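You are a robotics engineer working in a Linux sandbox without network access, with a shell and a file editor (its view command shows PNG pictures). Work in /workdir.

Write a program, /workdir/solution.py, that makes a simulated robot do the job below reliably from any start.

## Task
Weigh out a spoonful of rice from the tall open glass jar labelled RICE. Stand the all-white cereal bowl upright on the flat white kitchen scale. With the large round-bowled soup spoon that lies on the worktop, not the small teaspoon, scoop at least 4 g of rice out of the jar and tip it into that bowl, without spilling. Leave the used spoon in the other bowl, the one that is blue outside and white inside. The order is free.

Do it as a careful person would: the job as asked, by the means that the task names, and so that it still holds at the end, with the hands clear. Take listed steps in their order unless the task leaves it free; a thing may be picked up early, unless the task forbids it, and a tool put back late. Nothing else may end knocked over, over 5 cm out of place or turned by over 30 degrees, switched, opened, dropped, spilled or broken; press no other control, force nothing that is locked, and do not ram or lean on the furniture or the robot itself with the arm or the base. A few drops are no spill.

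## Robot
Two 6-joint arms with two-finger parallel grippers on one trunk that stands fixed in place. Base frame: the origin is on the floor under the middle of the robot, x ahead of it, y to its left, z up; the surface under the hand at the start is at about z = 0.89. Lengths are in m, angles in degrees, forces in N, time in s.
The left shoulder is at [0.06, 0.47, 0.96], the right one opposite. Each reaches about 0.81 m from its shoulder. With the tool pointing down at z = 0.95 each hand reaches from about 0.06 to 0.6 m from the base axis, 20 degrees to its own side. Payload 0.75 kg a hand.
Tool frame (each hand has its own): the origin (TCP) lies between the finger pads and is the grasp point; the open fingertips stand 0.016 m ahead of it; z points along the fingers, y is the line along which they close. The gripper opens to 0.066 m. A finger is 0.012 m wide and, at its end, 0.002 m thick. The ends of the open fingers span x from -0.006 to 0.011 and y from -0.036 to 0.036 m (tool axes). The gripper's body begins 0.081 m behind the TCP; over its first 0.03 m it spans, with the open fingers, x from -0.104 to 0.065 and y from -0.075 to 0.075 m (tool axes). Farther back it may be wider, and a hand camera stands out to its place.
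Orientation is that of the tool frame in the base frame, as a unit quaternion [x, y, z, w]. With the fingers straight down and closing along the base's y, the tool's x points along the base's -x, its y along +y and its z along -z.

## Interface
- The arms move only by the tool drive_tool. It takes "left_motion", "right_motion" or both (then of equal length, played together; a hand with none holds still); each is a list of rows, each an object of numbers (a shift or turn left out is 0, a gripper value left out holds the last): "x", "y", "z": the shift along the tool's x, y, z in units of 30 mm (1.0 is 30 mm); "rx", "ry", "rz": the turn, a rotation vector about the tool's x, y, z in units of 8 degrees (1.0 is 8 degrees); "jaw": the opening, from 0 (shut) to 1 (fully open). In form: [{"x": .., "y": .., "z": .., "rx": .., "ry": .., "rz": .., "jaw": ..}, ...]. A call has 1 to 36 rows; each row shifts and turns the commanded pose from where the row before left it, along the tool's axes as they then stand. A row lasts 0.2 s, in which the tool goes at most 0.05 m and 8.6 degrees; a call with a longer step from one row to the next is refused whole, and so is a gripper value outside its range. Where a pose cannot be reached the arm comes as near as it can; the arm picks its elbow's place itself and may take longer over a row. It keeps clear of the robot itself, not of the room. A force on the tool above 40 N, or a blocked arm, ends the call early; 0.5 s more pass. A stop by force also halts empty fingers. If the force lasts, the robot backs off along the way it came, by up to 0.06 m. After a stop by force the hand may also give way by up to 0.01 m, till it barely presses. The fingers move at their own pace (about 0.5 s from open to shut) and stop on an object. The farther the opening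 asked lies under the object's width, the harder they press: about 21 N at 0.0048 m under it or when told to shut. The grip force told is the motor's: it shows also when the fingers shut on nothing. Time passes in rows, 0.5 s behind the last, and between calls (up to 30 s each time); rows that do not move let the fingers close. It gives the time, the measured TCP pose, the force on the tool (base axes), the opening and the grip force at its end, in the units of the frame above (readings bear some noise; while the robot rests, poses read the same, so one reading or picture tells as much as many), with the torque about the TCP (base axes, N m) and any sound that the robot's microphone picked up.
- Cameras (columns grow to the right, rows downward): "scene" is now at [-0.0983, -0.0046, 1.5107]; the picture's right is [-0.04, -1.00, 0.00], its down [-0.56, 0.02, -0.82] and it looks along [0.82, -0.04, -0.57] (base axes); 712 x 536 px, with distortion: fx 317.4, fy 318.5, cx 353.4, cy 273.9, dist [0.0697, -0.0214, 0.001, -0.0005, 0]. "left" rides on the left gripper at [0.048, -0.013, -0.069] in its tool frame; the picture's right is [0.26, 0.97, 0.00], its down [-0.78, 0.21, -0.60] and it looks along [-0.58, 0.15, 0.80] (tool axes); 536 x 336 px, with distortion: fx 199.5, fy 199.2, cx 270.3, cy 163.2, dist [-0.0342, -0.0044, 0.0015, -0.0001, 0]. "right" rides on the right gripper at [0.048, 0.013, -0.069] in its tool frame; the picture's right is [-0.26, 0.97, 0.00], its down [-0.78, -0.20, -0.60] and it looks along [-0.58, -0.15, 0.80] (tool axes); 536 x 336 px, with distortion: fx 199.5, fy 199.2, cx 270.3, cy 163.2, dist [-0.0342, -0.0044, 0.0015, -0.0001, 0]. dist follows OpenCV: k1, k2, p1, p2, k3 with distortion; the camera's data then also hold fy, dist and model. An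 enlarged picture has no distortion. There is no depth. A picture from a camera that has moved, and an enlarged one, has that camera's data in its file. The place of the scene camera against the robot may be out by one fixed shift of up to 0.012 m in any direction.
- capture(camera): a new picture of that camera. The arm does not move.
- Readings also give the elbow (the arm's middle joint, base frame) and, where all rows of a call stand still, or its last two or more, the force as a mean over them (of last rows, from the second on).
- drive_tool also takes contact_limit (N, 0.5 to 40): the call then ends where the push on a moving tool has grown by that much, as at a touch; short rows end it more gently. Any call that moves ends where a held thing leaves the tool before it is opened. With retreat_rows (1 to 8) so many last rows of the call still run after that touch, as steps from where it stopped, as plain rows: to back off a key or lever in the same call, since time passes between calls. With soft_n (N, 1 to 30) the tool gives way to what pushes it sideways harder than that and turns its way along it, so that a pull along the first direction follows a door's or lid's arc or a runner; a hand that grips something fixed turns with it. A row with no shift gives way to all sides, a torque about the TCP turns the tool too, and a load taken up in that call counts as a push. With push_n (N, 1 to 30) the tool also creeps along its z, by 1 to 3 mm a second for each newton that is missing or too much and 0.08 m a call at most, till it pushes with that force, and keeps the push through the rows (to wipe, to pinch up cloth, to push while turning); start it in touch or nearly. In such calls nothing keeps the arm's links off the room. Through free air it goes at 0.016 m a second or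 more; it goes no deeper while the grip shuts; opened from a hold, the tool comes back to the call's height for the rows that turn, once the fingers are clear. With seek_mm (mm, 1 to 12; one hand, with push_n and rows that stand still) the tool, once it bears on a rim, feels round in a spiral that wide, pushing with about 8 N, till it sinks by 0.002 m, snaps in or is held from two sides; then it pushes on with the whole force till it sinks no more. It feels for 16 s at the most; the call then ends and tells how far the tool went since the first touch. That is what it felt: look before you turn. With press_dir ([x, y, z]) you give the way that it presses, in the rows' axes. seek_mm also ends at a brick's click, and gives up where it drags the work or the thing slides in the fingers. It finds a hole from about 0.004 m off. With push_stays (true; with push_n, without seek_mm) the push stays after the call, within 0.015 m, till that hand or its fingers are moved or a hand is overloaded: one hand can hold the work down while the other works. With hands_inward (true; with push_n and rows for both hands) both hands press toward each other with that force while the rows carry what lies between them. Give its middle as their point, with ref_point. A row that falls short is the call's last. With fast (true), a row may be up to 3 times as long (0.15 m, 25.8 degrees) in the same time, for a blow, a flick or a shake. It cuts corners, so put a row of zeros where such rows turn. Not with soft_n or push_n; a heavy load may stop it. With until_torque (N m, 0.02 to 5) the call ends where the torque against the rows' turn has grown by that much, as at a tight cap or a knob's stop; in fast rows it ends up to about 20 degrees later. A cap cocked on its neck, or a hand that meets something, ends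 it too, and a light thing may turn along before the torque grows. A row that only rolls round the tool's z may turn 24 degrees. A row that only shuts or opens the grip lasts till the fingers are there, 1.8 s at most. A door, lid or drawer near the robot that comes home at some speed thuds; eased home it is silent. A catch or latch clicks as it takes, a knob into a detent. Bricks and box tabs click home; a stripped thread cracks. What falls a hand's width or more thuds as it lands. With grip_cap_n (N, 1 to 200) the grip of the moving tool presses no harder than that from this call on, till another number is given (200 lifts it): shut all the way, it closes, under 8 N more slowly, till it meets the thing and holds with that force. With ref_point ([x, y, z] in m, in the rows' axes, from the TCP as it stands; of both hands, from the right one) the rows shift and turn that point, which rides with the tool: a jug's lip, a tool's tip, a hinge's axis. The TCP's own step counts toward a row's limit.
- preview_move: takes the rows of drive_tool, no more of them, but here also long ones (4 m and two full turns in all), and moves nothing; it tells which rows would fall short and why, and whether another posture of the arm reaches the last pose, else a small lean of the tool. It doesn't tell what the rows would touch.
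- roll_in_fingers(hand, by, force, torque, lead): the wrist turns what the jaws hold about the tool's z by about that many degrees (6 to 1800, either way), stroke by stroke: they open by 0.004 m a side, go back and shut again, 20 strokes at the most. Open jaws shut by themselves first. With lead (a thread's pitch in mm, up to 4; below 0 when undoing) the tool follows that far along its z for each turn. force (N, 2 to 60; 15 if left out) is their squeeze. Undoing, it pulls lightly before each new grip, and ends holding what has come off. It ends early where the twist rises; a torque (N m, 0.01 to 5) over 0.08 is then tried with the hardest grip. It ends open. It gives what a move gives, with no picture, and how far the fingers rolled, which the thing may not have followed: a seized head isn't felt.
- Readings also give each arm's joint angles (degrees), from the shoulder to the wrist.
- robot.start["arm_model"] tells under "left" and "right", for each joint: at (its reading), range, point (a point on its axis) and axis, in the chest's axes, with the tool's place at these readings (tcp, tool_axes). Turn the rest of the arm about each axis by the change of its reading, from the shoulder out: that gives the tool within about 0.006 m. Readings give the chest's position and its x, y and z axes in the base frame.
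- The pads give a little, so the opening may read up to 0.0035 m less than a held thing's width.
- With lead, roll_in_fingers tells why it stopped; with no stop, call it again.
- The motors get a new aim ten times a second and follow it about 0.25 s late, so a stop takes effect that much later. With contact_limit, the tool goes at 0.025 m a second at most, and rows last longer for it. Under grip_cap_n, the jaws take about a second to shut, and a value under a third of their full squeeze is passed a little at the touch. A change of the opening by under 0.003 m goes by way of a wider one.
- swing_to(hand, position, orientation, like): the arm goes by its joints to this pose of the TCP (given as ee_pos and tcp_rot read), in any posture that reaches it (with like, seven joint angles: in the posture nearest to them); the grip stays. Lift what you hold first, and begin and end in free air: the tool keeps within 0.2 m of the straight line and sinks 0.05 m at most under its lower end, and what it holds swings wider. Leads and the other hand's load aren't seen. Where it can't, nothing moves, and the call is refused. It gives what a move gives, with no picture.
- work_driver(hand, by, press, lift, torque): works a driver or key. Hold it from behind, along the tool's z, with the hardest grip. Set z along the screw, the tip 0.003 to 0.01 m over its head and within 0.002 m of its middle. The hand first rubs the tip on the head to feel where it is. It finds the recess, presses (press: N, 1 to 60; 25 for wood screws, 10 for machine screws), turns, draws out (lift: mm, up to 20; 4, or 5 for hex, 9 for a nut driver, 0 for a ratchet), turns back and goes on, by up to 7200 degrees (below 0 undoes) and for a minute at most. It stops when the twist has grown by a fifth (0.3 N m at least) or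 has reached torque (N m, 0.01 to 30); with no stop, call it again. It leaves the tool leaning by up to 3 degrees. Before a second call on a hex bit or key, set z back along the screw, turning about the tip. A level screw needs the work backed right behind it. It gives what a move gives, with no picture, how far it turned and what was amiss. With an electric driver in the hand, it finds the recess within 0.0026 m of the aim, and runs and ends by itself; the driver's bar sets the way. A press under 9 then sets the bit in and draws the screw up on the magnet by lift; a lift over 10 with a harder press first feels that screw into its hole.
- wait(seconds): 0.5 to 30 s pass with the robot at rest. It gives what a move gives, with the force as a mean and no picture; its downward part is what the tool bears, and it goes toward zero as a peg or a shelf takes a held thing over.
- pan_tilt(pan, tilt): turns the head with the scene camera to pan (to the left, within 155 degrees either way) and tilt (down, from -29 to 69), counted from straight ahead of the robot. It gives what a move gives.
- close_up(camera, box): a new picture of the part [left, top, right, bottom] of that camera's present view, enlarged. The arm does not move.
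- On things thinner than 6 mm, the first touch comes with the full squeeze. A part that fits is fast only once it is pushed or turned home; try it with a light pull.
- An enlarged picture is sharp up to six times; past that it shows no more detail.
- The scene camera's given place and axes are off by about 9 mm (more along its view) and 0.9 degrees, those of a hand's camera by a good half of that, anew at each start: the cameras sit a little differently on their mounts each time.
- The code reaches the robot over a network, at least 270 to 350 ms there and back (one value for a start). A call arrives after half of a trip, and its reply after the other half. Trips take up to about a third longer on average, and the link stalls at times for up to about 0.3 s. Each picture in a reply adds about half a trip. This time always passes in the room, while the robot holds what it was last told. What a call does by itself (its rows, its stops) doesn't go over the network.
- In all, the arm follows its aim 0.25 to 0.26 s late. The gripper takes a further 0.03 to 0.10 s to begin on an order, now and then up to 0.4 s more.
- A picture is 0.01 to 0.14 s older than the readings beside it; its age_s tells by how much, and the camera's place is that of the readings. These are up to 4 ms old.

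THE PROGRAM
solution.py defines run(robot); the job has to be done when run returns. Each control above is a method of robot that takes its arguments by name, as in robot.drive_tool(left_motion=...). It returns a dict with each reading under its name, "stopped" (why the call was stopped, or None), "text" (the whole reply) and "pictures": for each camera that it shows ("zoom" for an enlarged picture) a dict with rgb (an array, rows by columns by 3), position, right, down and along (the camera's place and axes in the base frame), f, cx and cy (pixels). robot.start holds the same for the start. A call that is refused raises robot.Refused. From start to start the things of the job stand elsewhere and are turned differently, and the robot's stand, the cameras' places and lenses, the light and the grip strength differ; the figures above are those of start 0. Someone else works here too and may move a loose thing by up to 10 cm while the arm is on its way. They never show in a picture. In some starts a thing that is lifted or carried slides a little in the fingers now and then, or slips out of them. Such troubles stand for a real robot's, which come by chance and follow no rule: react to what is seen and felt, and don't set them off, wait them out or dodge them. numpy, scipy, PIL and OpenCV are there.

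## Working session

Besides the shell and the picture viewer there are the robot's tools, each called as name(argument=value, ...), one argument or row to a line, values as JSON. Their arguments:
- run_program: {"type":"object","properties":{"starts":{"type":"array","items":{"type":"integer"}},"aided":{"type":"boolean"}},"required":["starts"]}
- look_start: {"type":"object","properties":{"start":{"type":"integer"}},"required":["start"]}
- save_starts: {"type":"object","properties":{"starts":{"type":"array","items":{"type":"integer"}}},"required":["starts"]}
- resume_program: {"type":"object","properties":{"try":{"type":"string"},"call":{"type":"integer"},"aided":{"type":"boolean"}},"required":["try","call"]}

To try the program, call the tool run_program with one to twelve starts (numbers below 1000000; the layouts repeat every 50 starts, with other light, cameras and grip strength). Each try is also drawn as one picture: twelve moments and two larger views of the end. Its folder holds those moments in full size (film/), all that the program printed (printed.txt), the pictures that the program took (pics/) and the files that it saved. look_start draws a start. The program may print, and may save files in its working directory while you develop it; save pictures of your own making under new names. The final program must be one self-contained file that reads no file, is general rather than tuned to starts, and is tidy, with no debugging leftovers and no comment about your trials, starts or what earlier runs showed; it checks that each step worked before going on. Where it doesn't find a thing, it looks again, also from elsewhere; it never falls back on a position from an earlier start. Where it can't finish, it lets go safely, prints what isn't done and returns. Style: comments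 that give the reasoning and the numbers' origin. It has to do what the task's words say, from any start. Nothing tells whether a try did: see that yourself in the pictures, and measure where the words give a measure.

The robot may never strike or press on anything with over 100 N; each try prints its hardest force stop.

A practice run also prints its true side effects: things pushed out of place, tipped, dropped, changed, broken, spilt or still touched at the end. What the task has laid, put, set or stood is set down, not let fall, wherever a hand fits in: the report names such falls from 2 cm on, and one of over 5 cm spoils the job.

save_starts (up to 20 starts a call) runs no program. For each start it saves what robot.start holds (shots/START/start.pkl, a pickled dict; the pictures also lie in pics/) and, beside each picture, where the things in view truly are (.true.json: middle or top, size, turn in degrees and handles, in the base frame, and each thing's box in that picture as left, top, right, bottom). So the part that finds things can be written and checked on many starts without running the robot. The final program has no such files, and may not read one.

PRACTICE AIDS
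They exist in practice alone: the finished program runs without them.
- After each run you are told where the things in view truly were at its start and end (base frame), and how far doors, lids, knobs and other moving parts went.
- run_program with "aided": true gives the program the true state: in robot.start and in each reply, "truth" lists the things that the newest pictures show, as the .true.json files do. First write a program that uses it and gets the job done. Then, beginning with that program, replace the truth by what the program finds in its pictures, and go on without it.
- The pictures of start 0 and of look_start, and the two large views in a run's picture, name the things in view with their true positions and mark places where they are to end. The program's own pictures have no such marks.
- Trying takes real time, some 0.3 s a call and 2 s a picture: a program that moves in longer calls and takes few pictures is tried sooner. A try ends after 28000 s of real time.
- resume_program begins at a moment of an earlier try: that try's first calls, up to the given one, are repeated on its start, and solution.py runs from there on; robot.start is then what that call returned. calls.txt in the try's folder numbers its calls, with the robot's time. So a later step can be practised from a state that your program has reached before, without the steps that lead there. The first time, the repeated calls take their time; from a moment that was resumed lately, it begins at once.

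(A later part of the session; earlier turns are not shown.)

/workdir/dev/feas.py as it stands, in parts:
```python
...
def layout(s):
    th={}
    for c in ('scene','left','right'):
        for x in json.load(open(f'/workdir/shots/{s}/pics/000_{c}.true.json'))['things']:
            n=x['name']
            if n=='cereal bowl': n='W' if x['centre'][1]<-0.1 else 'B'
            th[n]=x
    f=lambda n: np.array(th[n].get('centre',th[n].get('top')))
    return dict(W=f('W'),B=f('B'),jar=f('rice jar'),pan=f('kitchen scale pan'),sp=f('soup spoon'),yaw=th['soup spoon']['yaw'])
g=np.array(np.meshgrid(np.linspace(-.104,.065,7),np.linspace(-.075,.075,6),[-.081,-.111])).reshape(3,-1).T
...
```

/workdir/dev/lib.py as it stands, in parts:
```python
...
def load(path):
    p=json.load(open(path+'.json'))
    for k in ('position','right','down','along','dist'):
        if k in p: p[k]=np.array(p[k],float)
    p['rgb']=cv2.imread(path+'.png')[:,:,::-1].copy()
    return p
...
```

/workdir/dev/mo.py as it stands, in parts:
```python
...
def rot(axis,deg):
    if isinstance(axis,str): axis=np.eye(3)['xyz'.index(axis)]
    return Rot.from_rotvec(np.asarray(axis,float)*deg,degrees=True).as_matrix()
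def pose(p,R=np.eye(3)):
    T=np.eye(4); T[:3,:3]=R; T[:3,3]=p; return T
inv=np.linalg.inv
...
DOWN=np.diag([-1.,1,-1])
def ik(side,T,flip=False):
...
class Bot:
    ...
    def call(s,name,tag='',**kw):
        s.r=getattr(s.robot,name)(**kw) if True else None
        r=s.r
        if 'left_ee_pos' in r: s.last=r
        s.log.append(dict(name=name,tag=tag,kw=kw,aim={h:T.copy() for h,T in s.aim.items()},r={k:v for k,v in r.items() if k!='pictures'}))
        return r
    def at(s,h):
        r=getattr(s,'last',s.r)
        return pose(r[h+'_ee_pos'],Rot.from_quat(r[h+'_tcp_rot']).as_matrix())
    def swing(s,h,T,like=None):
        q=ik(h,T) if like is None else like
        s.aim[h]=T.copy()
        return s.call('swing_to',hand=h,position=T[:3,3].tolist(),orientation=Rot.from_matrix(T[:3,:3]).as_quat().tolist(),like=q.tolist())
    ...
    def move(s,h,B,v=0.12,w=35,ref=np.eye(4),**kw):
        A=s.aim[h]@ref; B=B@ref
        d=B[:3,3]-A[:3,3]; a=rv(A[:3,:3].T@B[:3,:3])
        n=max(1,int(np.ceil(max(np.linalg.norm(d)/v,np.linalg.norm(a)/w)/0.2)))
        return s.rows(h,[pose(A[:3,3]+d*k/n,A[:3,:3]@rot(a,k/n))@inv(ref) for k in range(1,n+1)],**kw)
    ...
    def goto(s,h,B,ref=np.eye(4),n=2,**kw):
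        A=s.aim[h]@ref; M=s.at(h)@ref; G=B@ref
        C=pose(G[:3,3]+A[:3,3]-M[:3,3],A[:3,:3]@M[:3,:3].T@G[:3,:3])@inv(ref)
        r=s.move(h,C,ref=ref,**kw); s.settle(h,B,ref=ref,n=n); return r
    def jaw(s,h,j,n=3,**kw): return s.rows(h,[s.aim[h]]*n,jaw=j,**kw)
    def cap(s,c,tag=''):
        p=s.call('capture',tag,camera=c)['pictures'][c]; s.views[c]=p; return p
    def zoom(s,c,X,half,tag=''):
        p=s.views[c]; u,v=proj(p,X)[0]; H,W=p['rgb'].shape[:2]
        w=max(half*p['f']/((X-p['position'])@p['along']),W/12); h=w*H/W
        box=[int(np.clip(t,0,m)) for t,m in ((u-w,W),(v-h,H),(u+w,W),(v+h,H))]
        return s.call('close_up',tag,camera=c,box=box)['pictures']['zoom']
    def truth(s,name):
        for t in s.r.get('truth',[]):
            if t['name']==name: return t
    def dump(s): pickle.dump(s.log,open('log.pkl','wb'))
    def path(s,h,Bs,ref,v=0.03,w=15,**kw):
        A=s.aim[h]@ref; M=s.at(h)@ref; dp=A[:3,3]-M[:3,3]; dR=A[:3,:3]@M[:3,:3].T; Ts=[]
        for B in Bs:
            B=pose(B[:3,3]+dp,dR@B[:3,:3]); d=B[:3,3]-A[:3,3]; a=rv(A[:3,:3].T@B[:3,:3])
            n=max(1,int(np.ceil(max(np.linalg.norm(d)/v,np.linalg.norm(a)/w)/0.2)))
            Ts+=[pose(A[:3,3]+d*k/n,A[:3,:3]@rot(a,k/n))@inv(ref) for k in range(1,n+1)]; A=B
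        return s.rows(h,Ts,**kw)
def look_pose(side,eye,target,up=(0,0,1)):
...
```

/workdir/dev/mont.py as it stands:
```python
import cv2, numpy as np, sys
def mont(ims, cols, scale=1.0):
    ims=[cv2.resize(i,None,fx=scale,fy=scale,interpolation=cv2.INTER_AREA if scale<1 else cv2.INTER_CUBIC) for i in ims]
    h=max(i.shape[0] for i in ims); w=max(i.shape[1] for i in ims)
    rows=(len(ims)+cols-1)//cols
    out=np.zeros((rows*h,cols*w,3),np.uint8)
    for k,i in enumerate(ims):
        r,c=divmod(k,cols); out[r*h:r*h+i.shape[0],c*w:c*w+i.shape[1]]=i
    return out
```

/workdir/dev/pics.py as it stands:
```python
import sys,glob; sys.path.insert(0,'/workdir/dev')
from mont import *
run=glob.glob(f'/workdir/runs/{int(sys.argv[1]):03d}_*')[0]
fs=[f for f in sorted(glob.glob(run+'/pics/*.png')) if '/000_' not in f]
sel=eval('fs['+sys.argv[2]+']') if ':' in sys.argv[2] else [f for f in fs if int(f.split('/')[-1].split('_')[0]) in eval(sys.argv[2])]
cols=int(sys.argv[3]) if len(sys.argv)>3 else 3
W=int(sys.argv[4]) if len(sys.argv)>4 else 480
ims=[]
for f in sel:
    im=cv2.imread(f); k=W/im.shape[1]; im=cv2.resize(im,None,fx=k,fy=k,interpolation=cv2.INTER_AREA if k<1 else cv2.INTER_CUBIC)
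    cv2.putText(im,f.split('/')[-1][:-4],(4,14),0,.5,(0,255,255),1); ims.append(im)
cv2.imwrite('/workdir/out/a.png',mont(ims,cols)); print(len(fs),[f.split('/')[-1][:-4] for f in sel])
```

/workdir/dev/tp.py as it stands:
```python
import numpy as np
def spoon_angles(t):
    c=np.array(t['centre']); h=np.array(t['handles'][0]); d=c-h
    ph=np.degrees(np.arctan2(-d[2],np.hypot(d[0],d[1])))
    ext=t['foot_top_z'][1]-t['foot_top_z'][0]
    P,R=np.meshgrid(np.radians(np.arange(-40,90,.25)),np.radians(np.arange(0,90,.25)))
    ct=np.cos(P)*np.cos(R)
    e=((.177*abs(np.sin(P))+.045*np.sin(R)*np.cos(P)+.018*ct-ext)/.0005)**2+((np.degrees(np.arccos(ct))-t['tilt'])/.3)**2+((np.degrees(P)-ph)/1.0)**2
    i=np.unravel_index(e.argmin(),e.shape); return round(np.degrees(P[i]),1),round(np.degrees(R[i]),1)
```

View /workdir/out/a.png

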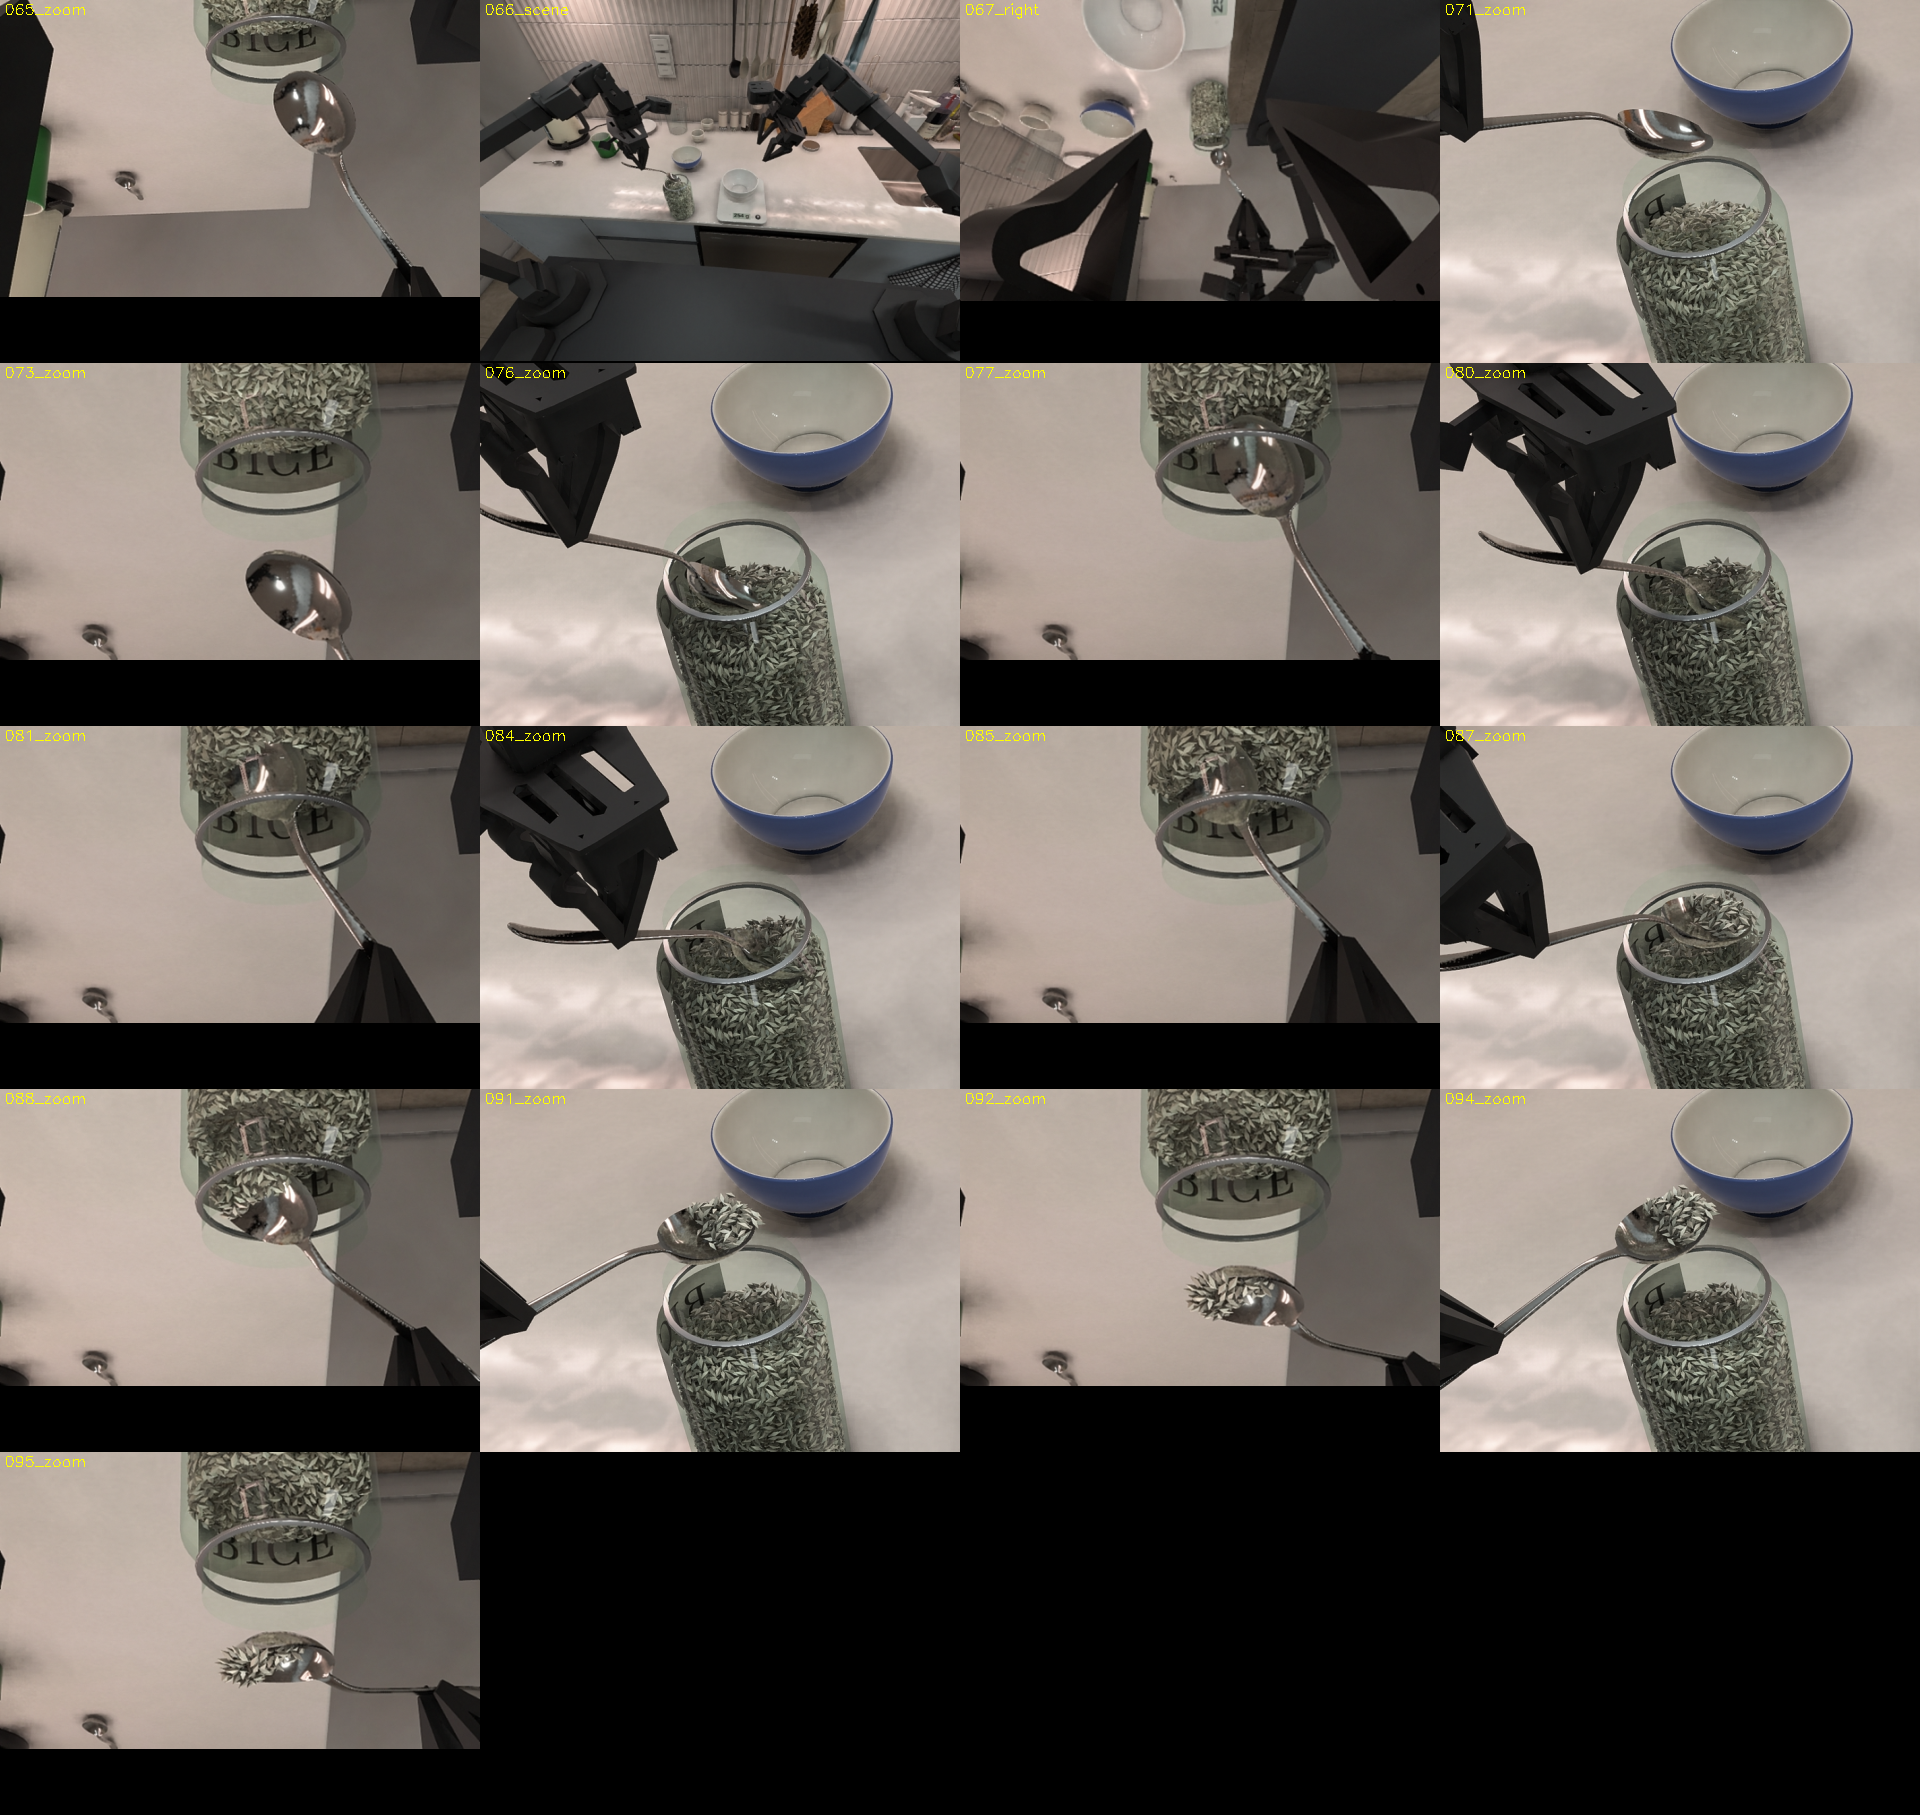

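```bash
cd /workdir; tail -5 runs/014_start4/calls.txt; cat runs/014_start4/printed.txt | tail -20
cat > solution.py <<'E'
import sys; sys.path.insert(0,'/workdir/dev')
from mo import *
from tp import *
def run(robot):
    b=Bot(robot)
    try: go(b)
    finally: b.dump()
def azi(v): return np.degrees(np.arctan2(v[1],v[0]))
def true_pose(b,roll=None):
    t=b.truth('soup spoon'); p,r=spoon_angles(t)
    R=rot('z',t['yaw'])@rot('y',p)@rot('x',-r if roll is None else roll)
    return pose(t['centre'],R)@pose([0.065,0,0.007])
def go(b):
    st=pickle.load(open('/workdir/runs/014_start4/state.pkl','rb')); b.aim=st['aim']; jar=st['jar']; pan=st['pan']; H=st['H']
    b.last=b.call('wait',seconds=0.5)
    az=azi(jar-[.06,.47,0]); J=pose(jar,rot('z',az))
    P=lambda s,z,p: J@pose([s,0,z],rot('y',p))
    b.swing('right',look_pose('right',[0.40,-0.45,1.17],[0.45,0.1,0.98]))
    b.cap('scene'); b.cap('right')
    def rep(tag,half=0.1):
        T=true_pose(b,0); t=b.truth('soup spoon')
        b.zoom('scene',T[:3,3],half); b.zoom('right',T[:3,3],half)
        print(tag,T[:3,3],t['yaw'],spoon_angles(t),'model',(b.at('left')@H)[:3,3],b.last['left_joint angles'],b.last['left_finger_gap'])
    b.path('left',[P(0,0.025,-15)],H); rep('back'); b.cap('left')
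    b.path('left',[P(0,0.03,-5)],H)
    W=[t for t in b.r['truth'] if t['name']=='cereal bowl' and t['centre'][2]>0.93][0]['centre']; print(W,pan)
    Q=lambda z,p,r: pose([W[0],W[1],z],rot('z',-40)@rot('y',p)@rot('x',r))
    b.path('left',[Q(1.08,-5,0)],H,v=0.06); b.goto('left',Q(1.04,-5,0)@inv(H),ref=H,n=1,v=0.05,w=15); rep('over')
    H=inv(b.at('left'))@true_pose(b,0)
    b.path('left',[Q(1.0,0,0),Q(.99,8,25)],H); rep('25')
    b.path('left',[Q(.985,16,50)],H); rep('50')
    b.path('left',[Q(.98,22,75)],H); rep('75')
    b.path('left',[Q(.98,25,105)],H); rep('105')
    b.path('left',[Q(1.0,20,50),Q(1.06,10,0)],H,w=30,v=.05); rep('up')
    b.cap('scene'); b.zoom('scene',np.array(pan)+[-0.104,0,0],0.06)
    B=[t for t in b.r['truth'] if t['name']=='cereal bowl' and t['centre'][2]<0.93][0]['centre']
    azb=azi(np.array(B)-[.06,.47,0])+10
    K=lambda s,z,p: pose([B[0],B[1],z],rot('z',azb))@pose([s,0,0],rot('y',p))
    b.path('left',[Q(1.1,10,0),K(0,1.1,20),K(0.018,0.99,29)],H,v=0.1,w=30); b.goto('left',K(.018,.99,29)@inv(H),ref=H,n=1)
    H=inv(b.at('left'))@true_pose(b,0); b.cap('scene'); b.cap('right')
    b.goto('left',K(.018,.99,29)@inv(H),ref=H,n=1); rep('blue hover',0.14)
    b.path('left',[K(.018,.925,29)],H); rep('blue down',0.14)
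    b.jaw('left',0.4); rep('released',0.14); b.cap('left')
    b.move('left',b.aim['left']@pose([0,0,-0.08])); rep('clear',0.14)
E
```

```text
72 97.5 s close_up
73 98.0 s close_up
74 99.9 s drive_tool
75 100.3 s close_up
76 100.8 s close_up
(np.float64(47.0), np.float64(2.5))
hover [-0.0049  0.0021  0.0407] 1.1873484057462633 (np.float64(34.8), np.float64(3.7)) model [-0.0046  0.0025  0.0406] [0.346, 0.192, 0.969] 0 [44.2, -17.6, 0.0, 92.1, -2.4, 91.1, 5.2]
hover [-0.0049  0.0021  0.0407] 1.1873484057462633 (np.float64(34.8), np.float64(3.7)) model [-0.0053  0.0005  0.0404] [0.346, 0.192, 0.969] 0 [44.2, -17.6, 0.0, 92.1, -2.3, 91.1, 4.4]
in [-0.0062 -0.0021 -0.0217] -1.8126515942537367 (np.float64(53.0), np.float64(1.8)) model [-0.0003 -0.0014 -0.0159] [0.346, 0.192, 0.969] 0 [43.9, -5.6, 0.0, 86.0, -1.7, 99.2, 2.5]
deep [ 0.0124 -0.0002 -0.0461] -0.8126515942537367 (np.float64(51.0), np.float64(2.2)) model [ 0.0134  0.0001 -0.0503] [0.346, 0.192, 0.969] 0 [44.0, 0.3, 0.0, 85.1, -1.9, 98.4, 2.9]
lever [ 0.0192  0.0007 -0.0401] 0.18734840574626332 (np.float64(41.8), np.float64(4.8)) model [ 0.022   0.0002 -0.044 ] [0.346, 0.192, 0.969] 0 [44.0, -7.0, 0.0, 94.6, -2.0, 86.7, 3.0]
surface [ 0.0087  0.0027 -0.0122] 1.1873484057462633 (np.float64(28.8), np.float64(3.0)) model [ 0.013   0.0008 -0.0151] [0.346, 0.192, 0.969] 0 [44.0, -20.5, 0.0, 108.0, -2.1, 72.9, 3.9]
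out [-0.0054  0.0063  0.0287] 2.1873484057462633 (np.float64(9.0), np.float64(1.8)) model [-0.0007 -0.0008  0.0264] [0.346, 0.192, 0.969] 0 [43.8, -37.7, 0.0, 125.3, -1.9, 52.8, 4.1]
level [-0.0059  0.0103  0.0284] 3.1873484057462633 (np.float64(-1.2), np.float64(1.5)) model [ 0.0001 -0.0001  0.0263] [0.346, 0.192, 0.969] 0 [44.5, -43.1, 0.0, 136.2, -4.2, 37.4, 6.8]
```

resume_program(
  try="014_start4",
  call=76,
  aided=true,
)

```text
start 4: the program ran to its end; ended at 166 s after 49 calls; force stops 0; side effects: none; picture: runs/015_start4/film.png
truly, at the start (base frame, m): cereal bowl middle [0.529, -0.287, 0.921], turned 93.0 degrees; kitchen scale pan top [0.428, -0.02, 0.908], turned -90.0 degrees; soup spoon middle [0.48, 0.35, 0.899], turned -90.0 degrees; rice jar middle [0.346, 0.192, 0.969], turned 175.0 degrees; cereal bowl middle [0.603, 0.221, 0.921], turned 86.0 degrees; kitchen scale tare button middle [0.324, -0.075, 0.909], slid to -0.0 (shut 0.0, open 0.002); kitchen scale middle [0.41, -0.02, 0.899], turned -90.0 degrees
truly, at the end (base frame, m): cereal bowl middle [0.437, -0.01, 0.939], turned 118.0 degrees; kitchen scale pan top [0.428, -0.02, 0.908], turned -90.0 degrees; soup spoon middle [0.557, 0.232, 0.944], turned -14.0 degrees; rice jar middle [0.346, 0.192, 0.969], turned 174.0 degrees; cereal bowl middle [0.603, 0.221, 0.921], turned 86.0 degrees; kitchen scale middle [0.41, -0.02, 0.899], turned -90.0 degrees; cutlery drawer middle [0.551, 0.378, 0.75], slid to 0.0 (shut 0.0, open 0.42); sesame pinch pot middle [0.81, 0.21, 0.913], turned -90.0 degrees; kitchen scale tare button middle [0.324, -0.075, 0.909], slid to -0.0 (shut 0.0, open 0.002); tumbler middle [0.76, 0.52, 0.936], turned -90.0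 degrees; rubber glove middle [0.79, -0.399, 1.285]; mug middle [0.66, 0.602, 0.937], turned -90.0 degrees; measuring jug middle [0.9, 0.35, 0.962], turned 90.0 degrees; rubber glove middle [0.812, -0.386, 1.285]; lid middle [0.78, -0.35, 0.897], turned -90.0 degrees; cotton glove middle [0.785, -0.284, 1.342]
truly, parts that move: kitchen scale tare button slides from 0 (shut) to 2 (open) mm: -0 at the start, -0 to -0 on the way, -0 at the end; cutlery drawer slides from 0 (shut) to 420 (open) mm: 0 at the start, 0 to 0 on the way, 0 at the end
back [0.3603 0.2053 1.0754] -40.0 (np.float64(-13.0), np.float64(2.0)) model [0.3467 0.1919 1.0749] [43.0, -46.2, 0.0, 151.0, -3.6, 11.1, 6.1] 0.0093
[0.437, -0.01, 0.939] [ 0.428 -0.02   0.908]
over [0.4489 0.0036 1.0199] -36.0 (np.float64(4.5), np.float64(1.0)) model [ 0.4365 -0.0103  1.0401] [60.9, 2.1, 0.0, 109.5, -50.2, 24.6, 63.3] 0.0092
25 [ 0.437  -0.0029  0.9754] -40.0 (np.float64(10.2), np.float64(26.3)) model [ 0.4375 -0.0048  0.9832] [66.8, 8.1, 0.0, 107.0, -60.9, 37.5, 53.5] 0.0093
50 [ 0.4371 -0.0068  0.9712] -41.0 (np.float64(19.2), np.float64(50.5)) model [ 0.4376 -0.0116  0.9835] [70.6, 13.3, 0.0, 98.0, -60.8, 52.6, 30.0] 0.0092
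75 [0.4381 0.0005 0.9648] -40.0 (np.float64(26.0), np.float64(75.5)) model [ 0.4359 -0.0093  0.9797] [73.4, 16.5, 0.0, 96.8, -69.8, 60.8, 13.5] 0.0091
105 [0.4465 0.0023 0.9708] -39.0 (np.float64(29.8), np.float64(89.8)) model [ 0.4384 -0.0146  0.986 ] [74.5, 17.7, 0.0, 102.5, -88.6, 62.5, 2.6] 0.0091
up [ 0.4351 -0.0187  1.0413] -41.0 (np.float64(12.0), np.float64(3.0)) model [ 0.4383 -0.0137  1.0397] [60.4, 3.5, 0.0, 96.6, -23.6, 37.8, 32.9] 0.0091
blue hover [0.6208 0.2155 0.9886] -15.0 (np.float64(30.0), np.float64(0.0)) model [0.6212 0.2154 0.9904] [28.9, 13.7, 0.0, 79.8, -8.3, 58.8, 20.3] 0.0091
blue down [0.6215 0.2164 0.9318] -14.0 (np.float64(28.8), np.float64(4.5)) model [0.6215 0.2149 0.9334] [29.1, 15.2, 0.0, 89.1, -10.0, 47.7, 23.6] 0.0091
released [0.6158 0.2173 0.9195] -14.0 (np.float64(28.2), np.float64(13.0)) model [0.6215 0.2156 0.9326] [29.2, 15.2, 0.0, 89.2, -10.2, 47.6, 23.7] 0.0262
clear [0.6158 0.2173 0.9195] -14.0 (np.float64(28.2), np.float64(13.0)) model [0.5854 0.2262 0.9756] [30.3, 8.3, 0.0, 89.0, -9.5, 57.2, 23.0] 0.0262
```

```bash
cd /workdir; python3 dev/pics.py 15 0: 5 400
```

```text
31 ['096_zoom', '100_scene', '101_right', '103_zoom', '104_zoom', '105_left', '112_zoom', '113_zoom', '115_zoom', '117_zoom', '119_zoom', '120_zoom', '123_zoom', '124_zoom', '126_zoom', '127_zoom', '130_zoom', '131_zoom', '132_scene', '133_zoom', '138_scene', '139_right', '141_zoom', '142_zoom', '144_zoom', '145_zoom', '148_zoom', '149_zoom', '150_left', '152_zoom', '153_zoom']
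```

View /workdir/out/a.png

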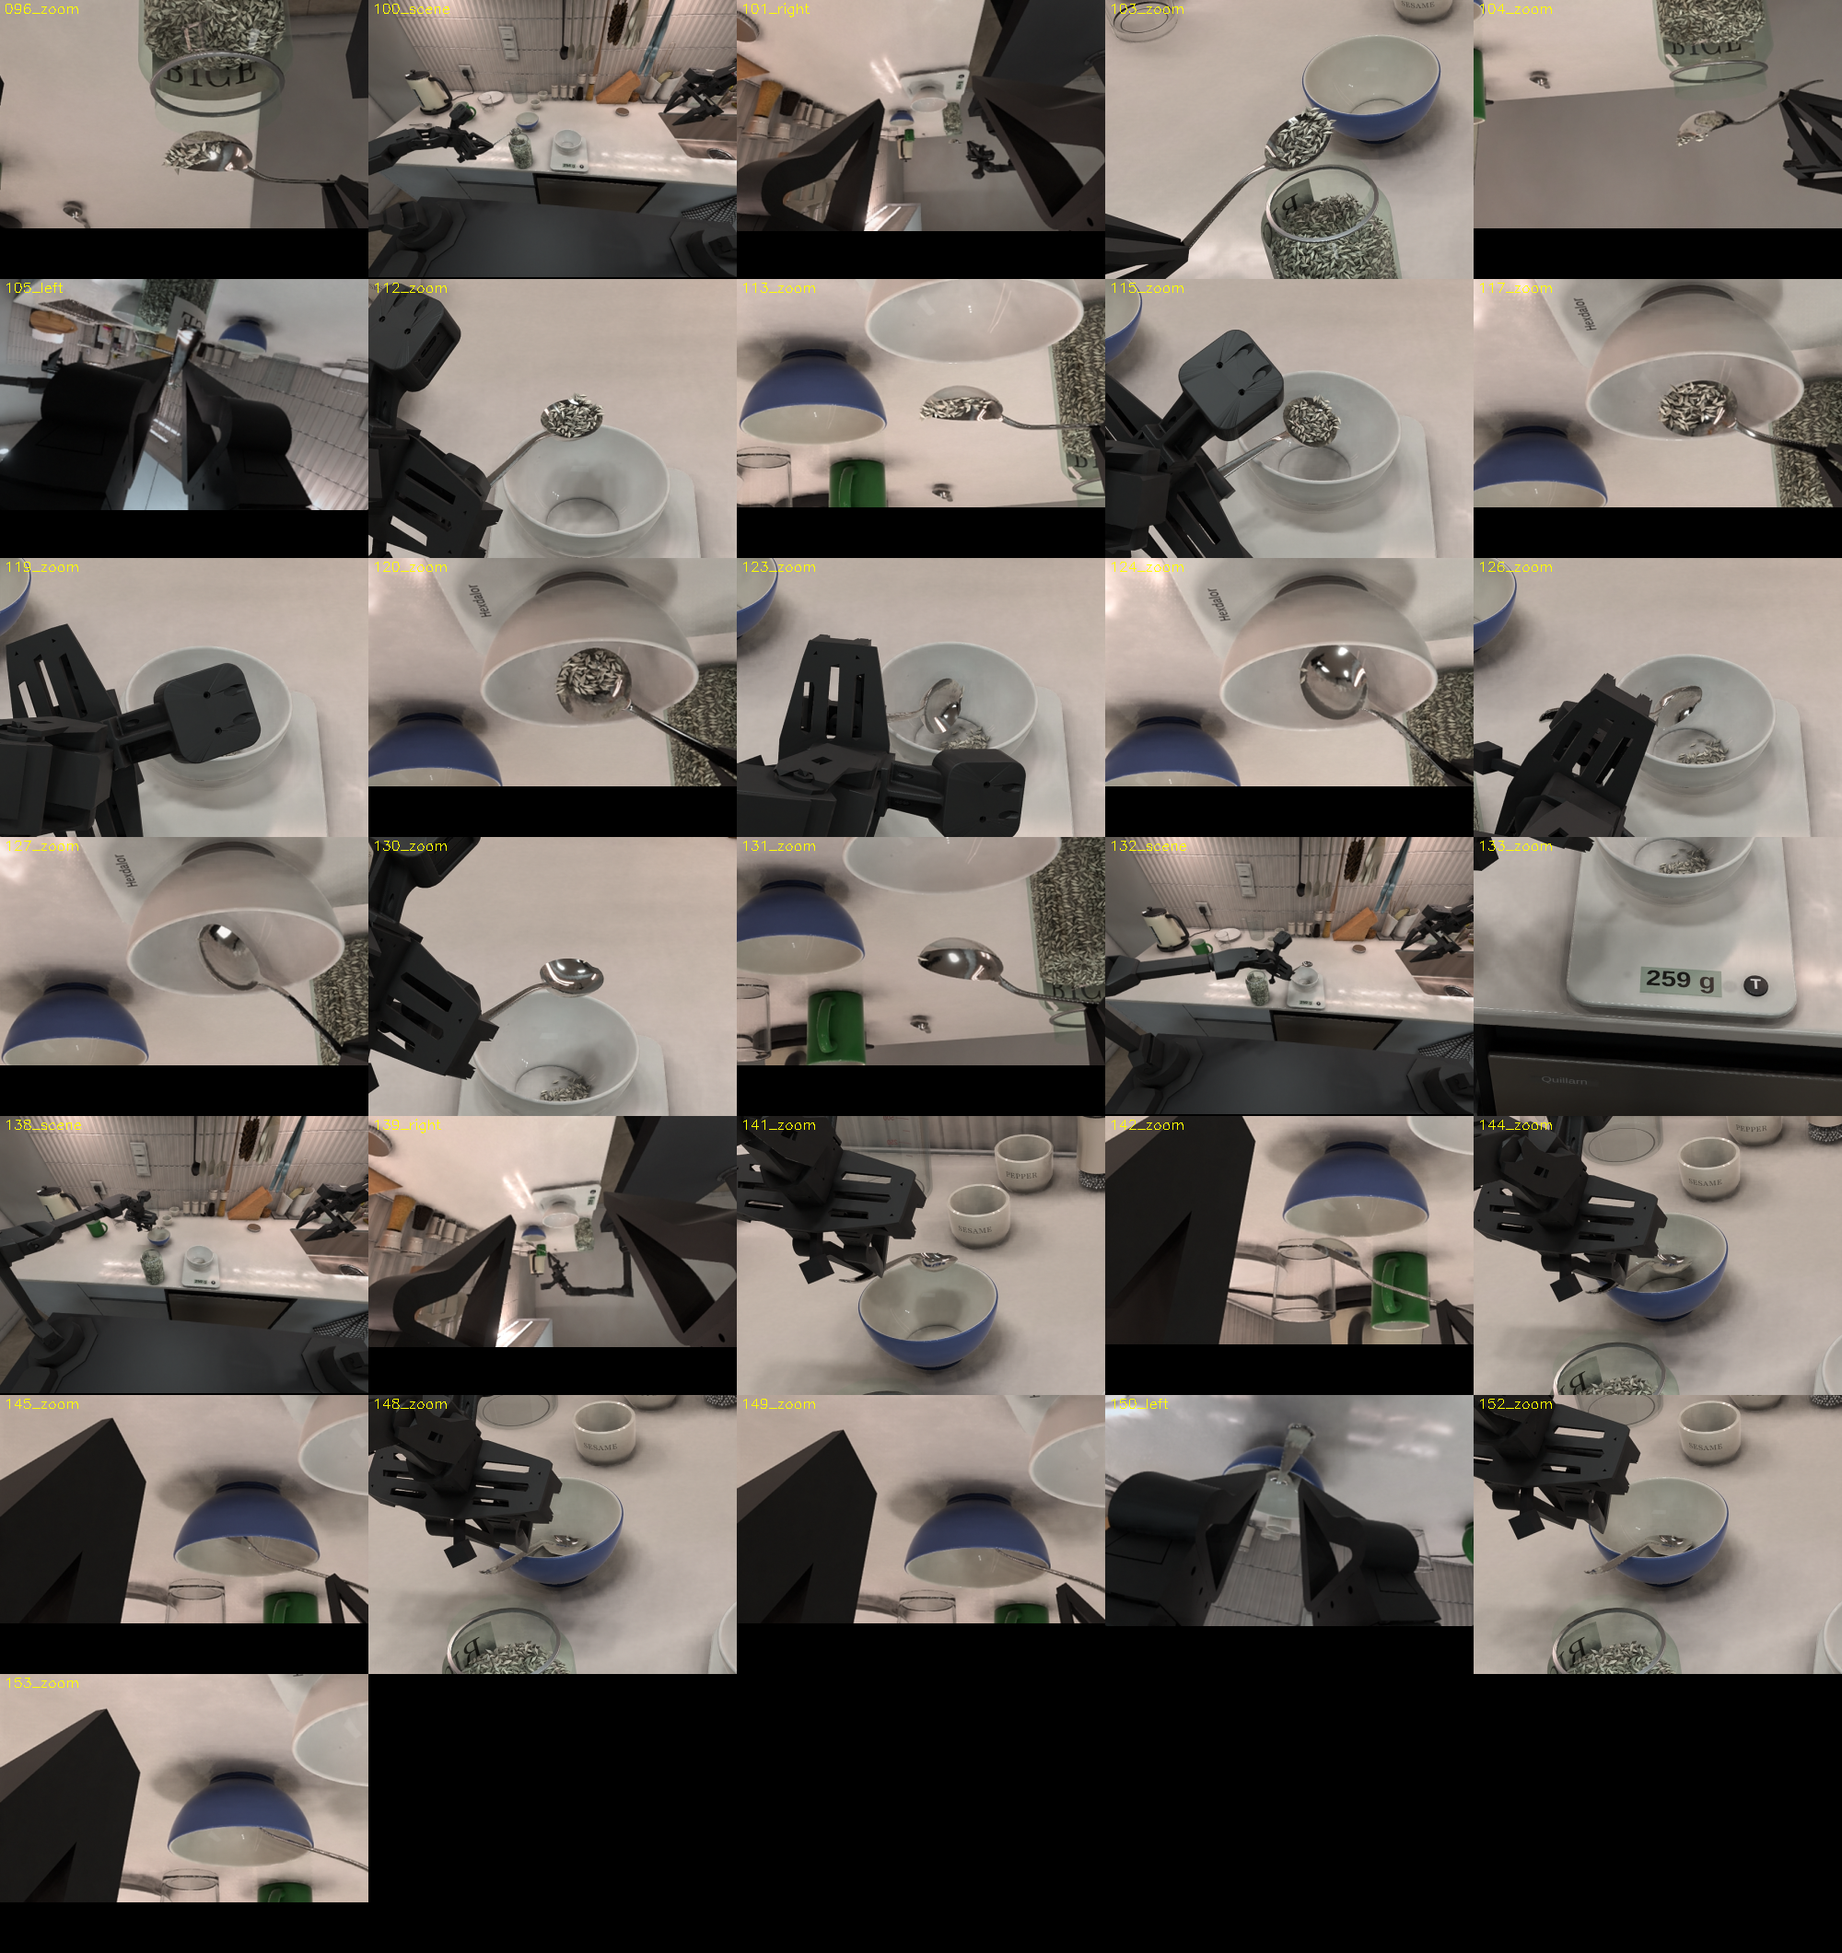

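```bash
cd /workdir/dev; cat > f2.py <<'E'
from feas import *
import collections
sizes=collections.defaultdict(set)
for s in range(50):
    for x in json.load(open(f'/workdir/shots/{s}/pics/000_scene.true.json'))['things']:
        if 'size' in x: sizes[x['name']].add(tuple(x['size']))
print(dict(sizes))
tau=50
Rg=rot('y',-tau)@DOWN
G=pose(np.array([-0.1,0,-0.015])-Rg@np.array([0.008,0,0.016]),Rg)
for s in range(50):
    L=layout(s); jar=L['jar']; sh=np.array([.06,.47,0]); rad=azi(jar-sh)
    J=pose([*jar[:2],1.048],rot('z',rad)); o=[]
    for a,z,p in ((0,.035,35),(0.016,-.05,53),(0,0.04,0)):
        T=J@pose([a,0,z],rot('y',p))@G; q=ik('left',T); w=np.linalg.norm(T[:3,3]-0.2*T[:3,2]-[.06,.47,.96])
        o.append((round(w,3),None if q is None else (int(q[3]),int(q[5]))))
    print(s,'sp',L['sp'][:2],int(L['yaw']),'rel',int((L['yaw']-azi(L['sp']-sh)+180)%360-180),'jar',jar[:2],'B',L['B'][:2],'pan',L['pan'][:2],'W',L['W'][:2],[(float(a),b) for a,b in o])
E
python3 f2.py
```

```text
{'cereal bowl': {(0.13, 0.128, 0.062)}, 'kitchen scale pan': {(0.146, 0.14)}, 'soup spoon': {(0.177, 0.045, 0.018)}, 'rice jar': {(0.09, 0.09, 0.158)}, 'kitchen scale': {(0.17, 0.22, 0.018)}, 'mug': {(0.116, 0.078, 0.095)}, 'teaspoon': {(0.14, 0.029, 0.014)}, 'over-door hook': {(0.016, 0.053, 0.073)}, 'tea towel loop': {(0.018, 0.006, 0.023)}}
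0 sp [0.484 0.216] -29 rel 1 jar [0.408 0.014] B [0.593 0.035] pan [ 0.428 -0.17 ] W [ 0.524 -0.337] [(0.577, (47, 98)), (0.627, None), (0.406, (107, 30))]
1 sp [0.498 0.373] -100 rel -87 jar [0.442 0.142] B [0.659 0.248] pan [ 0.478 -0.02 ] W [ 0.494 -0.277] [(0.526, (70, 90)), (0.568, (51, 107)), (0.355, (119, 31))]
2 sp [0.381 0.382] -114 rel -98 jar [0.29  0.188] B [0.536 0.251] pan [ 0.378 -0.02 ] W [ 0.418 -0.259] [(0.441, (97, 90)), (0.46, (92, 96)), (0.278, (136, 44))]
3 sp [0.48 0.35] -90 rel -74 jar [0.369 0.2  ] B [0.611 0.247] pan [ 0.428 -0.02 ] W [ 0.562 -0.28 ] [(0.466, (90, 89)), (0.495, (81, 98)), (0.298, (132, 38))]
4 sp [0.48 0.35] -90 rel -74 jar [0.346 0.192] B [0.603 0.221] pan [ 0.428 -0.02 ] W [ 0.529 -0.287] [(0.46, (92, 89)), (0.486, (84, 97)), (0.293, (133, 39))]
5 sp [0.493 0.301] -22 rel 0 jar [0.352 0.153] B [0.56 0.17] pan [ 0.428 -0.07 ] W [ 0.533 -0.367] [(0.478, (87, 89)), (0.51, (76, 99)), (0.309, (129, 36))]
6 sp [0.395 0.34 ] -82 rel -60 jar [0.356 0.167] B [0.577 0.23 ] pan [ 0.378 -0.02 ] W [ 0.547 -0.277] [(0.474, (88, 89)), (0.505, (78, 98)), (0.305, (130, 36))]
7 sp [0.475 0.386] -95 rel -83 jar [0.348 0.26 ] B [0.606 0.282] pan [0.378 0.03 ] W [ 0.535 -0.266] [(0.437, (99, 90)), (0.455, (93, 96)), (0.275, (137, 45))]
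8 sp [0.417 0.354] -62 rel -43 jar [0.341 0.123] B [0.56 0.22] pan [ 0.428 -0.02 ] W [ 0.495 -0.266] [(0.488, (83, 89)), (0.522, (72, 100)), (0.318, (127, 34))]
9 sp [0.42  0.372] -37 rel -21 jar [0.428 0.148] B [0.601 0.196] pan [ 0.378 -0.02 ] W [ 0.452 -0.336] [(0.516, (74, 90)), (0.556, (58, 105)), (0.345, (121, 32))]
10 sp [0.515 0.401] 176 rel -175 jar [0.394 0.181] B [0.612 0.24 ] pan [0.428 0.03 ] W [ 0.517 -0.272] [(0.485, (84, 89)), (0.519, (73, 100)), (0.315, (128, 35))]
11 sp [0.43 0.3 ] -90 rel -65 jar [0.324 0.088] B [0.505 0.125] pan [ 0.378 -0.07 ] W [ 0.407 -0.348] [(0.5, (80, 89)), (0.536, (66, 102)), (0.329, (125, 33))]
12 sp [0.506 0.339] 171 rel -172 jar [0.375 0.157] B [0.591 0.22 ] pan [ 0.428 -0.02 ] W [ 0.539 -0.387] [(0.487, (84, 89)), (0.52, (72, 100)), (0.317, (128, 35))]
13 sp [0.391 0.374] 2 rel 18 jar [0.396 0.229] B [0.588 0.313] pan [0.378 0.03 ] W [ 0.481 -0.244] [(0.468, (90, 89)), (0.497, (81, 98)), (0.3, (131, 37))]
14 sp [0.357 0.308] -38 rel -9 jar [0.36  0.092] B [0.594 0.187] pan [ 0.378 -0.07 ] W [ 0.389 -0.418] [(0.512, (76, 90)), (0.551, (60, 104)), (0.341, (122, 32))]
15 sp [0.45  0.281] -76 rel -50 jar [0.419 0.074] B [0.613 0.159] pan [ 0.428 -0.07 ] W [ 0.518 -0.426] [(0.548, (61, 93)), (0.594, (34, 114)), (0.376, (114, 30))]
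16 sp [0.445 0.351] -174 rel -156 jar [0.347 0.174] B [0.574 0.212] pan [ 0.378 -0.02 ] W [ 0.463 -0.241] [(0.467, (90, 89)), (0.496, (81, 98)), (0.299, (132, 38))]
17 sp [0.367 0.361] -19 rel 0 jar [0.316 0.176] B [0.575 0.231] pan [ 0.378 -0.02 ] W [ 0.42  -0.208] [(0.454, (94, 89)), (0.479, (86, 97)), (0.289, (134, 40))]
18 sp [0.421 0.388] -63 rel -50 jar [0.42 0.23] B [0.659 0.304] pan [0.428 0.03 ] W [ 0.572 -0.332] [(0.479, (86, 89)), (0.512, (76, 99)), (0.31, (129, 36))]
19 sp [0.418 0.372] -58 rel -42 jar [0.366 0.156] B [0.6 0.2] pan [ 0.378 -0.02 ] W [ 0.458 -0.325] [(0.483, (85, 89)), (0.516, (74, 99)), (0.313, (129, 35))]
20 sp [0.363 0.337] 7 rel 30 jar [0.356 0.177] B [0.572 0.221] pan [ 0.378 -0.02 ] W [ 0.484 -0.355] [(0.47, (89, 89)), (0.499, (80, 98)), (0.302, (131, 37))]
21 sp [0.432 0.321] 75 rel 96 jar [0.348 0.153] B [0.56 0.22] pan [ 0.428 -0.02 ] W [ 0.452 -0.325] [(0.477, (87, 89)), (0.508, (77, 99)), (0.308, (130, 36))]
22 sp [0.397 0.338] -76 rel -54 jar [0.335 0.165] B [0.562 0.22 ] pan [ 0.378 -0.02 ] W [ 0.368 -0.268] [(0.466, (90, 89)), (0.495, (81, 98)), (0.299, (132, 38))]
23 sp [0.487 0.31 ] -5 rel 15 jar [0.484 0.201] B [0.683 0.26 ] pan [ 0.478 -0.02 ] W [ 0.609 -0.334] [(0.525, (71, 90)), (0.567, (52, 107)), (0.354, (119, 31))]
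24 sp [0.467 0.317] -150 rel -129 jar [0.38  0.132] B [0.556 0.147] pan [ 0.428 -0.07 ] W [ 0.526 -0.425] [(0.5, (80, 89)), (0.537, (66, 102)), (0.33, (125, 33))]
25 sp [0.412 0.331] -66 rel -44 jar [0.346 0.152] B [0.577 0.262] pan [ 0.378 -0.02 ] W [ 0.561 -0.362] [(0.476, (87, 89)), (0.508, (77, 99)), (0.308, (130, 36))]
26 sp [0.391 0.345] -60 rel -39 jar [0.365 0.197] B [0.579 0.249] pan [0.378 0.03 ] W [ 0.472 -0.184] [(0.466, (90, 89)), (0.494, (82, 98)), (0.298, (132, 38))]
27 sp [0.343 0.32 ] -35 rel -7 jar [0.345 0.165] B [0.582 0.239] pan [ 0.378 -0.02 ] W [ 0.391 -0.382] [(0.47, (89, 89)), (0.5, (80, 98)), (0.302, (131, 37))]
28 sp [0.419 0.333] 39 rel 59 jar [0.354 0.16 ] B [0.606 0.202] pan [ 0.378 -0.02 ] W [ 0.417 -0.364] [(0.476, (87, 89)), (0.507, (77, 99)), (0.307, (130, 36))]
29 sp [0.394 0.315] -3 rel 21 jar [0.388 0.174] B [0.605 0.255] pan [ 0.378 -0.02 ] W [ 0.409 -0.222] [(0.485, (84, 89)), (0.519, (73, 100)), (0.315, (128, 35))]
30 sp [0.413 0.284] -93 rel -65 jar [0.392 0.124] B [0.561 0.149] pan [ 0.378 -0.07 ] W [ 0.508 -0.259] [(0.51, (76, 89)), (0.549, (61, 103)), (0.339, (123, 32))]
31 sp [0.387 0.371] -38 rel -21 jar [0.346 0.181] B [0.576 0.198] pan [ 0.378 -0.02 ] W [ 0.395 -0.429] [(0.464, (91, 89)), (0.492, (82, 98)), (0.297, (132, 38))]
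32 sp [0.361 0.25 ] -7 rel 29 jar [0.355 0.096] B [0.559 0.207] pan [ 0.378 -0.07 ] W [ 0.54  -0.287] [(0.507, (77, 89)), (0.546, (62, 103)), (0.336, (123, 32))]
33 sp [0.373 0.252] -9 rel 25 jar [0.342 0.086] B [0.557 0.156] pan [ 0.378 -0.07 ] W [ 0.414 -0.451] [(0.507, (77, 89)), (0.546, (62, 103)), (0.337, (123, 32))]
34 sp [0.41  0.282] -87 rel -58 jar [0.363 0.111] B [0.567 0.14 ] pan [ 0.378 -0.12 ] W [ 0.467 -0.327] [(0.503, (79, 89)), (0.541, (64, 102)), (0.332, (124, 33))]
35 sp [0.455 0.295] -143 rel -119 jar [0.392 0.124] B [0.643 0.171] pan [ 0.428 -0.07 ] W [ 0.519 -0.312] [(0.51, (76, 89)), (0.549, (61, 103)), (0.339, (123, 32))]
36 sp [0.459 0.318] -76 rel -55 jar [0.352 0.14 ] B [0.593 0.204] pan [ 0.378 -0.02 ] W [ 0.505 -0.243] [(0.484, (85, 89)), (0.518, (73, 100)), (0.315, (128, 35))]
37 sp [0.462 0.281] -173 rel -147 jar [0.362 0.092] B [0.566 0.147] pan [ 0.378 -0.07 ] W [ 0.399 -0.402] [(0.512, (75, 90)), (0.552, (59, 104)), (0.341, (122, 32))]
38 sp [0.405 0.266] -2 rel 28 jar [0.4   0.101] B [0.598 0.133] pan [ 0.428 -0.07 ] W [ 0.429 -0.384] [(0.525, (71, 90)), (0.567, (52, 106)), (0.353, (119, 31))]
39 sp [0.403 0.398] 14 rel 25 jar [0.37  0.264] B [0.614 0.303] pan [0.428 0.03 ] W [ 0.475 -0.244] [(0.445, (96, 90)), (0.466, (90, 96)), (0.281, (136, 43))]
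40 sp [0.452 0.328] -124 rel -104 jar [0.367 0.16 ] B [0.612 0.196] pan [ 0.428 -0.07 ] W [ 0.461 -0.293] [(0.482, (86, 89)), (0.514, (75, 99)), (0.312, (129, 35))]
41 sp [0.458 0.327] 148 rel 167 jar [0.413 0.171] B [0.642 0.248] pan [ 0.428 -0.02 ] W [ 0.554 -0.326] [(0.498, (80, 89)), (0.535, (67, 102)), (0.328, (125, 33))]
42 sp [0.374 0.319] 94 rel 119 jar [0.332 0.157] B [0.568 0.262] pan [ 0.378 -0.02 ] W [ 0.449 -0.316] [(0.469, (89, 89)), (0.498, (80, 98)), (0.301, (131, 37))]
43 sp [0.417 0.293] -112 rel -85 jar [0.371 0.116] B [0.579 0.203] pan [ 0.428 -0.07 ] W [ 0.492 -0.298] [(0.504, (78, 89)), (0.542, (64, 102)), (0.333, (124, 33))]
44 sp [0.487 0.326] -95 rel -76 jar [0.387 0.193] B [0.61 0.22] pan [ 0.478 -0.02 ] W [ 0.525 -0.255] [(0.477, (87, 89)), (0.508, (77, 99)), (0.308, (130, 36))]
45 sp [0.401 0.294] -179 rel -151 jar [0.284 0.084] B [0.494 0.161] pan [ 0.378 -0.07 ] W [ 0.475 -0.39 ] [(0.488, (84, 89)), (0.522, (72, 100)), (0.318, (128, 34))]
46 sp [0.38  0.334] 25 rel 48 jar [0.365 0.137] B [0.603 0.245] pan [ 0.378 -0.02 ] W [ 0.47  -0.279] [(0.491, (82, 89)), (0.526, (70, 100)), (0.321, (127, 34))]
47 sp [0.38  0.361] -83 rel -64 jar [0.297 0.158] B [0.51 0.22] pan [ 0.378 -0.02 ] W [ 0.469 -0.302] [(0.456, (93, 89)), (0.481, (86, 97)), (0.29, (134, 40))]
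48 sp [0.43  0.345] -176 rel -157 jar [0.294 0.189] B [0.453 0.207] pan [ 0.378 -0.02 ] W [ 0.391 -0.365] [(0.442, (97, 90)), (0.462, (92, 96)), (0.279, (136, 44))]
49 sp [0.43 0.35] -90 rel -72 jar [0.34  0.134] B [0.587 0.204] pan [ 0.378 -0.02 ] W [ 0.429 -0.194] [(0.482, (85, 89)), (0.515, (74, 99)), (0.313, (129, 35))]
```

```bash
cd /workdir; for r in runs/*; do echo $r $(ls $r/pics/*.png | wc -l) $(ls $r/*.pkl 2>/dev/null | xargs -n1 basename 2>/dev/null); done; python3 dev/pics.py 12 0: 5 400
```

```text
runs/004_start1 6
runs/005_start1 12
runs/006_start1 3
runs/007_start1 31 log.pkl
runs/008_start4 26 log.pkl state.pkl
runs/009_start4 4
runs/010_start4 19 log.pkl state.pkl
runs/011_start4 21 log.pkl state.pkl
runs/012_start4 14 log.pkl state.pkl
runs/013_start4 3 log.pkl
runs/014_start4 17 log.pkl state.pkl
runs/015_start4 31 log.pkl
14 ['023_right', '024_right', '025_scene', '026_scene', '042_zoom', '043_zoom', '046_zoom', '047_zoom', '051_zoom', '052_zoom', '056_zoom', '057_zoom', '061_zoom', '062_zoom']
```

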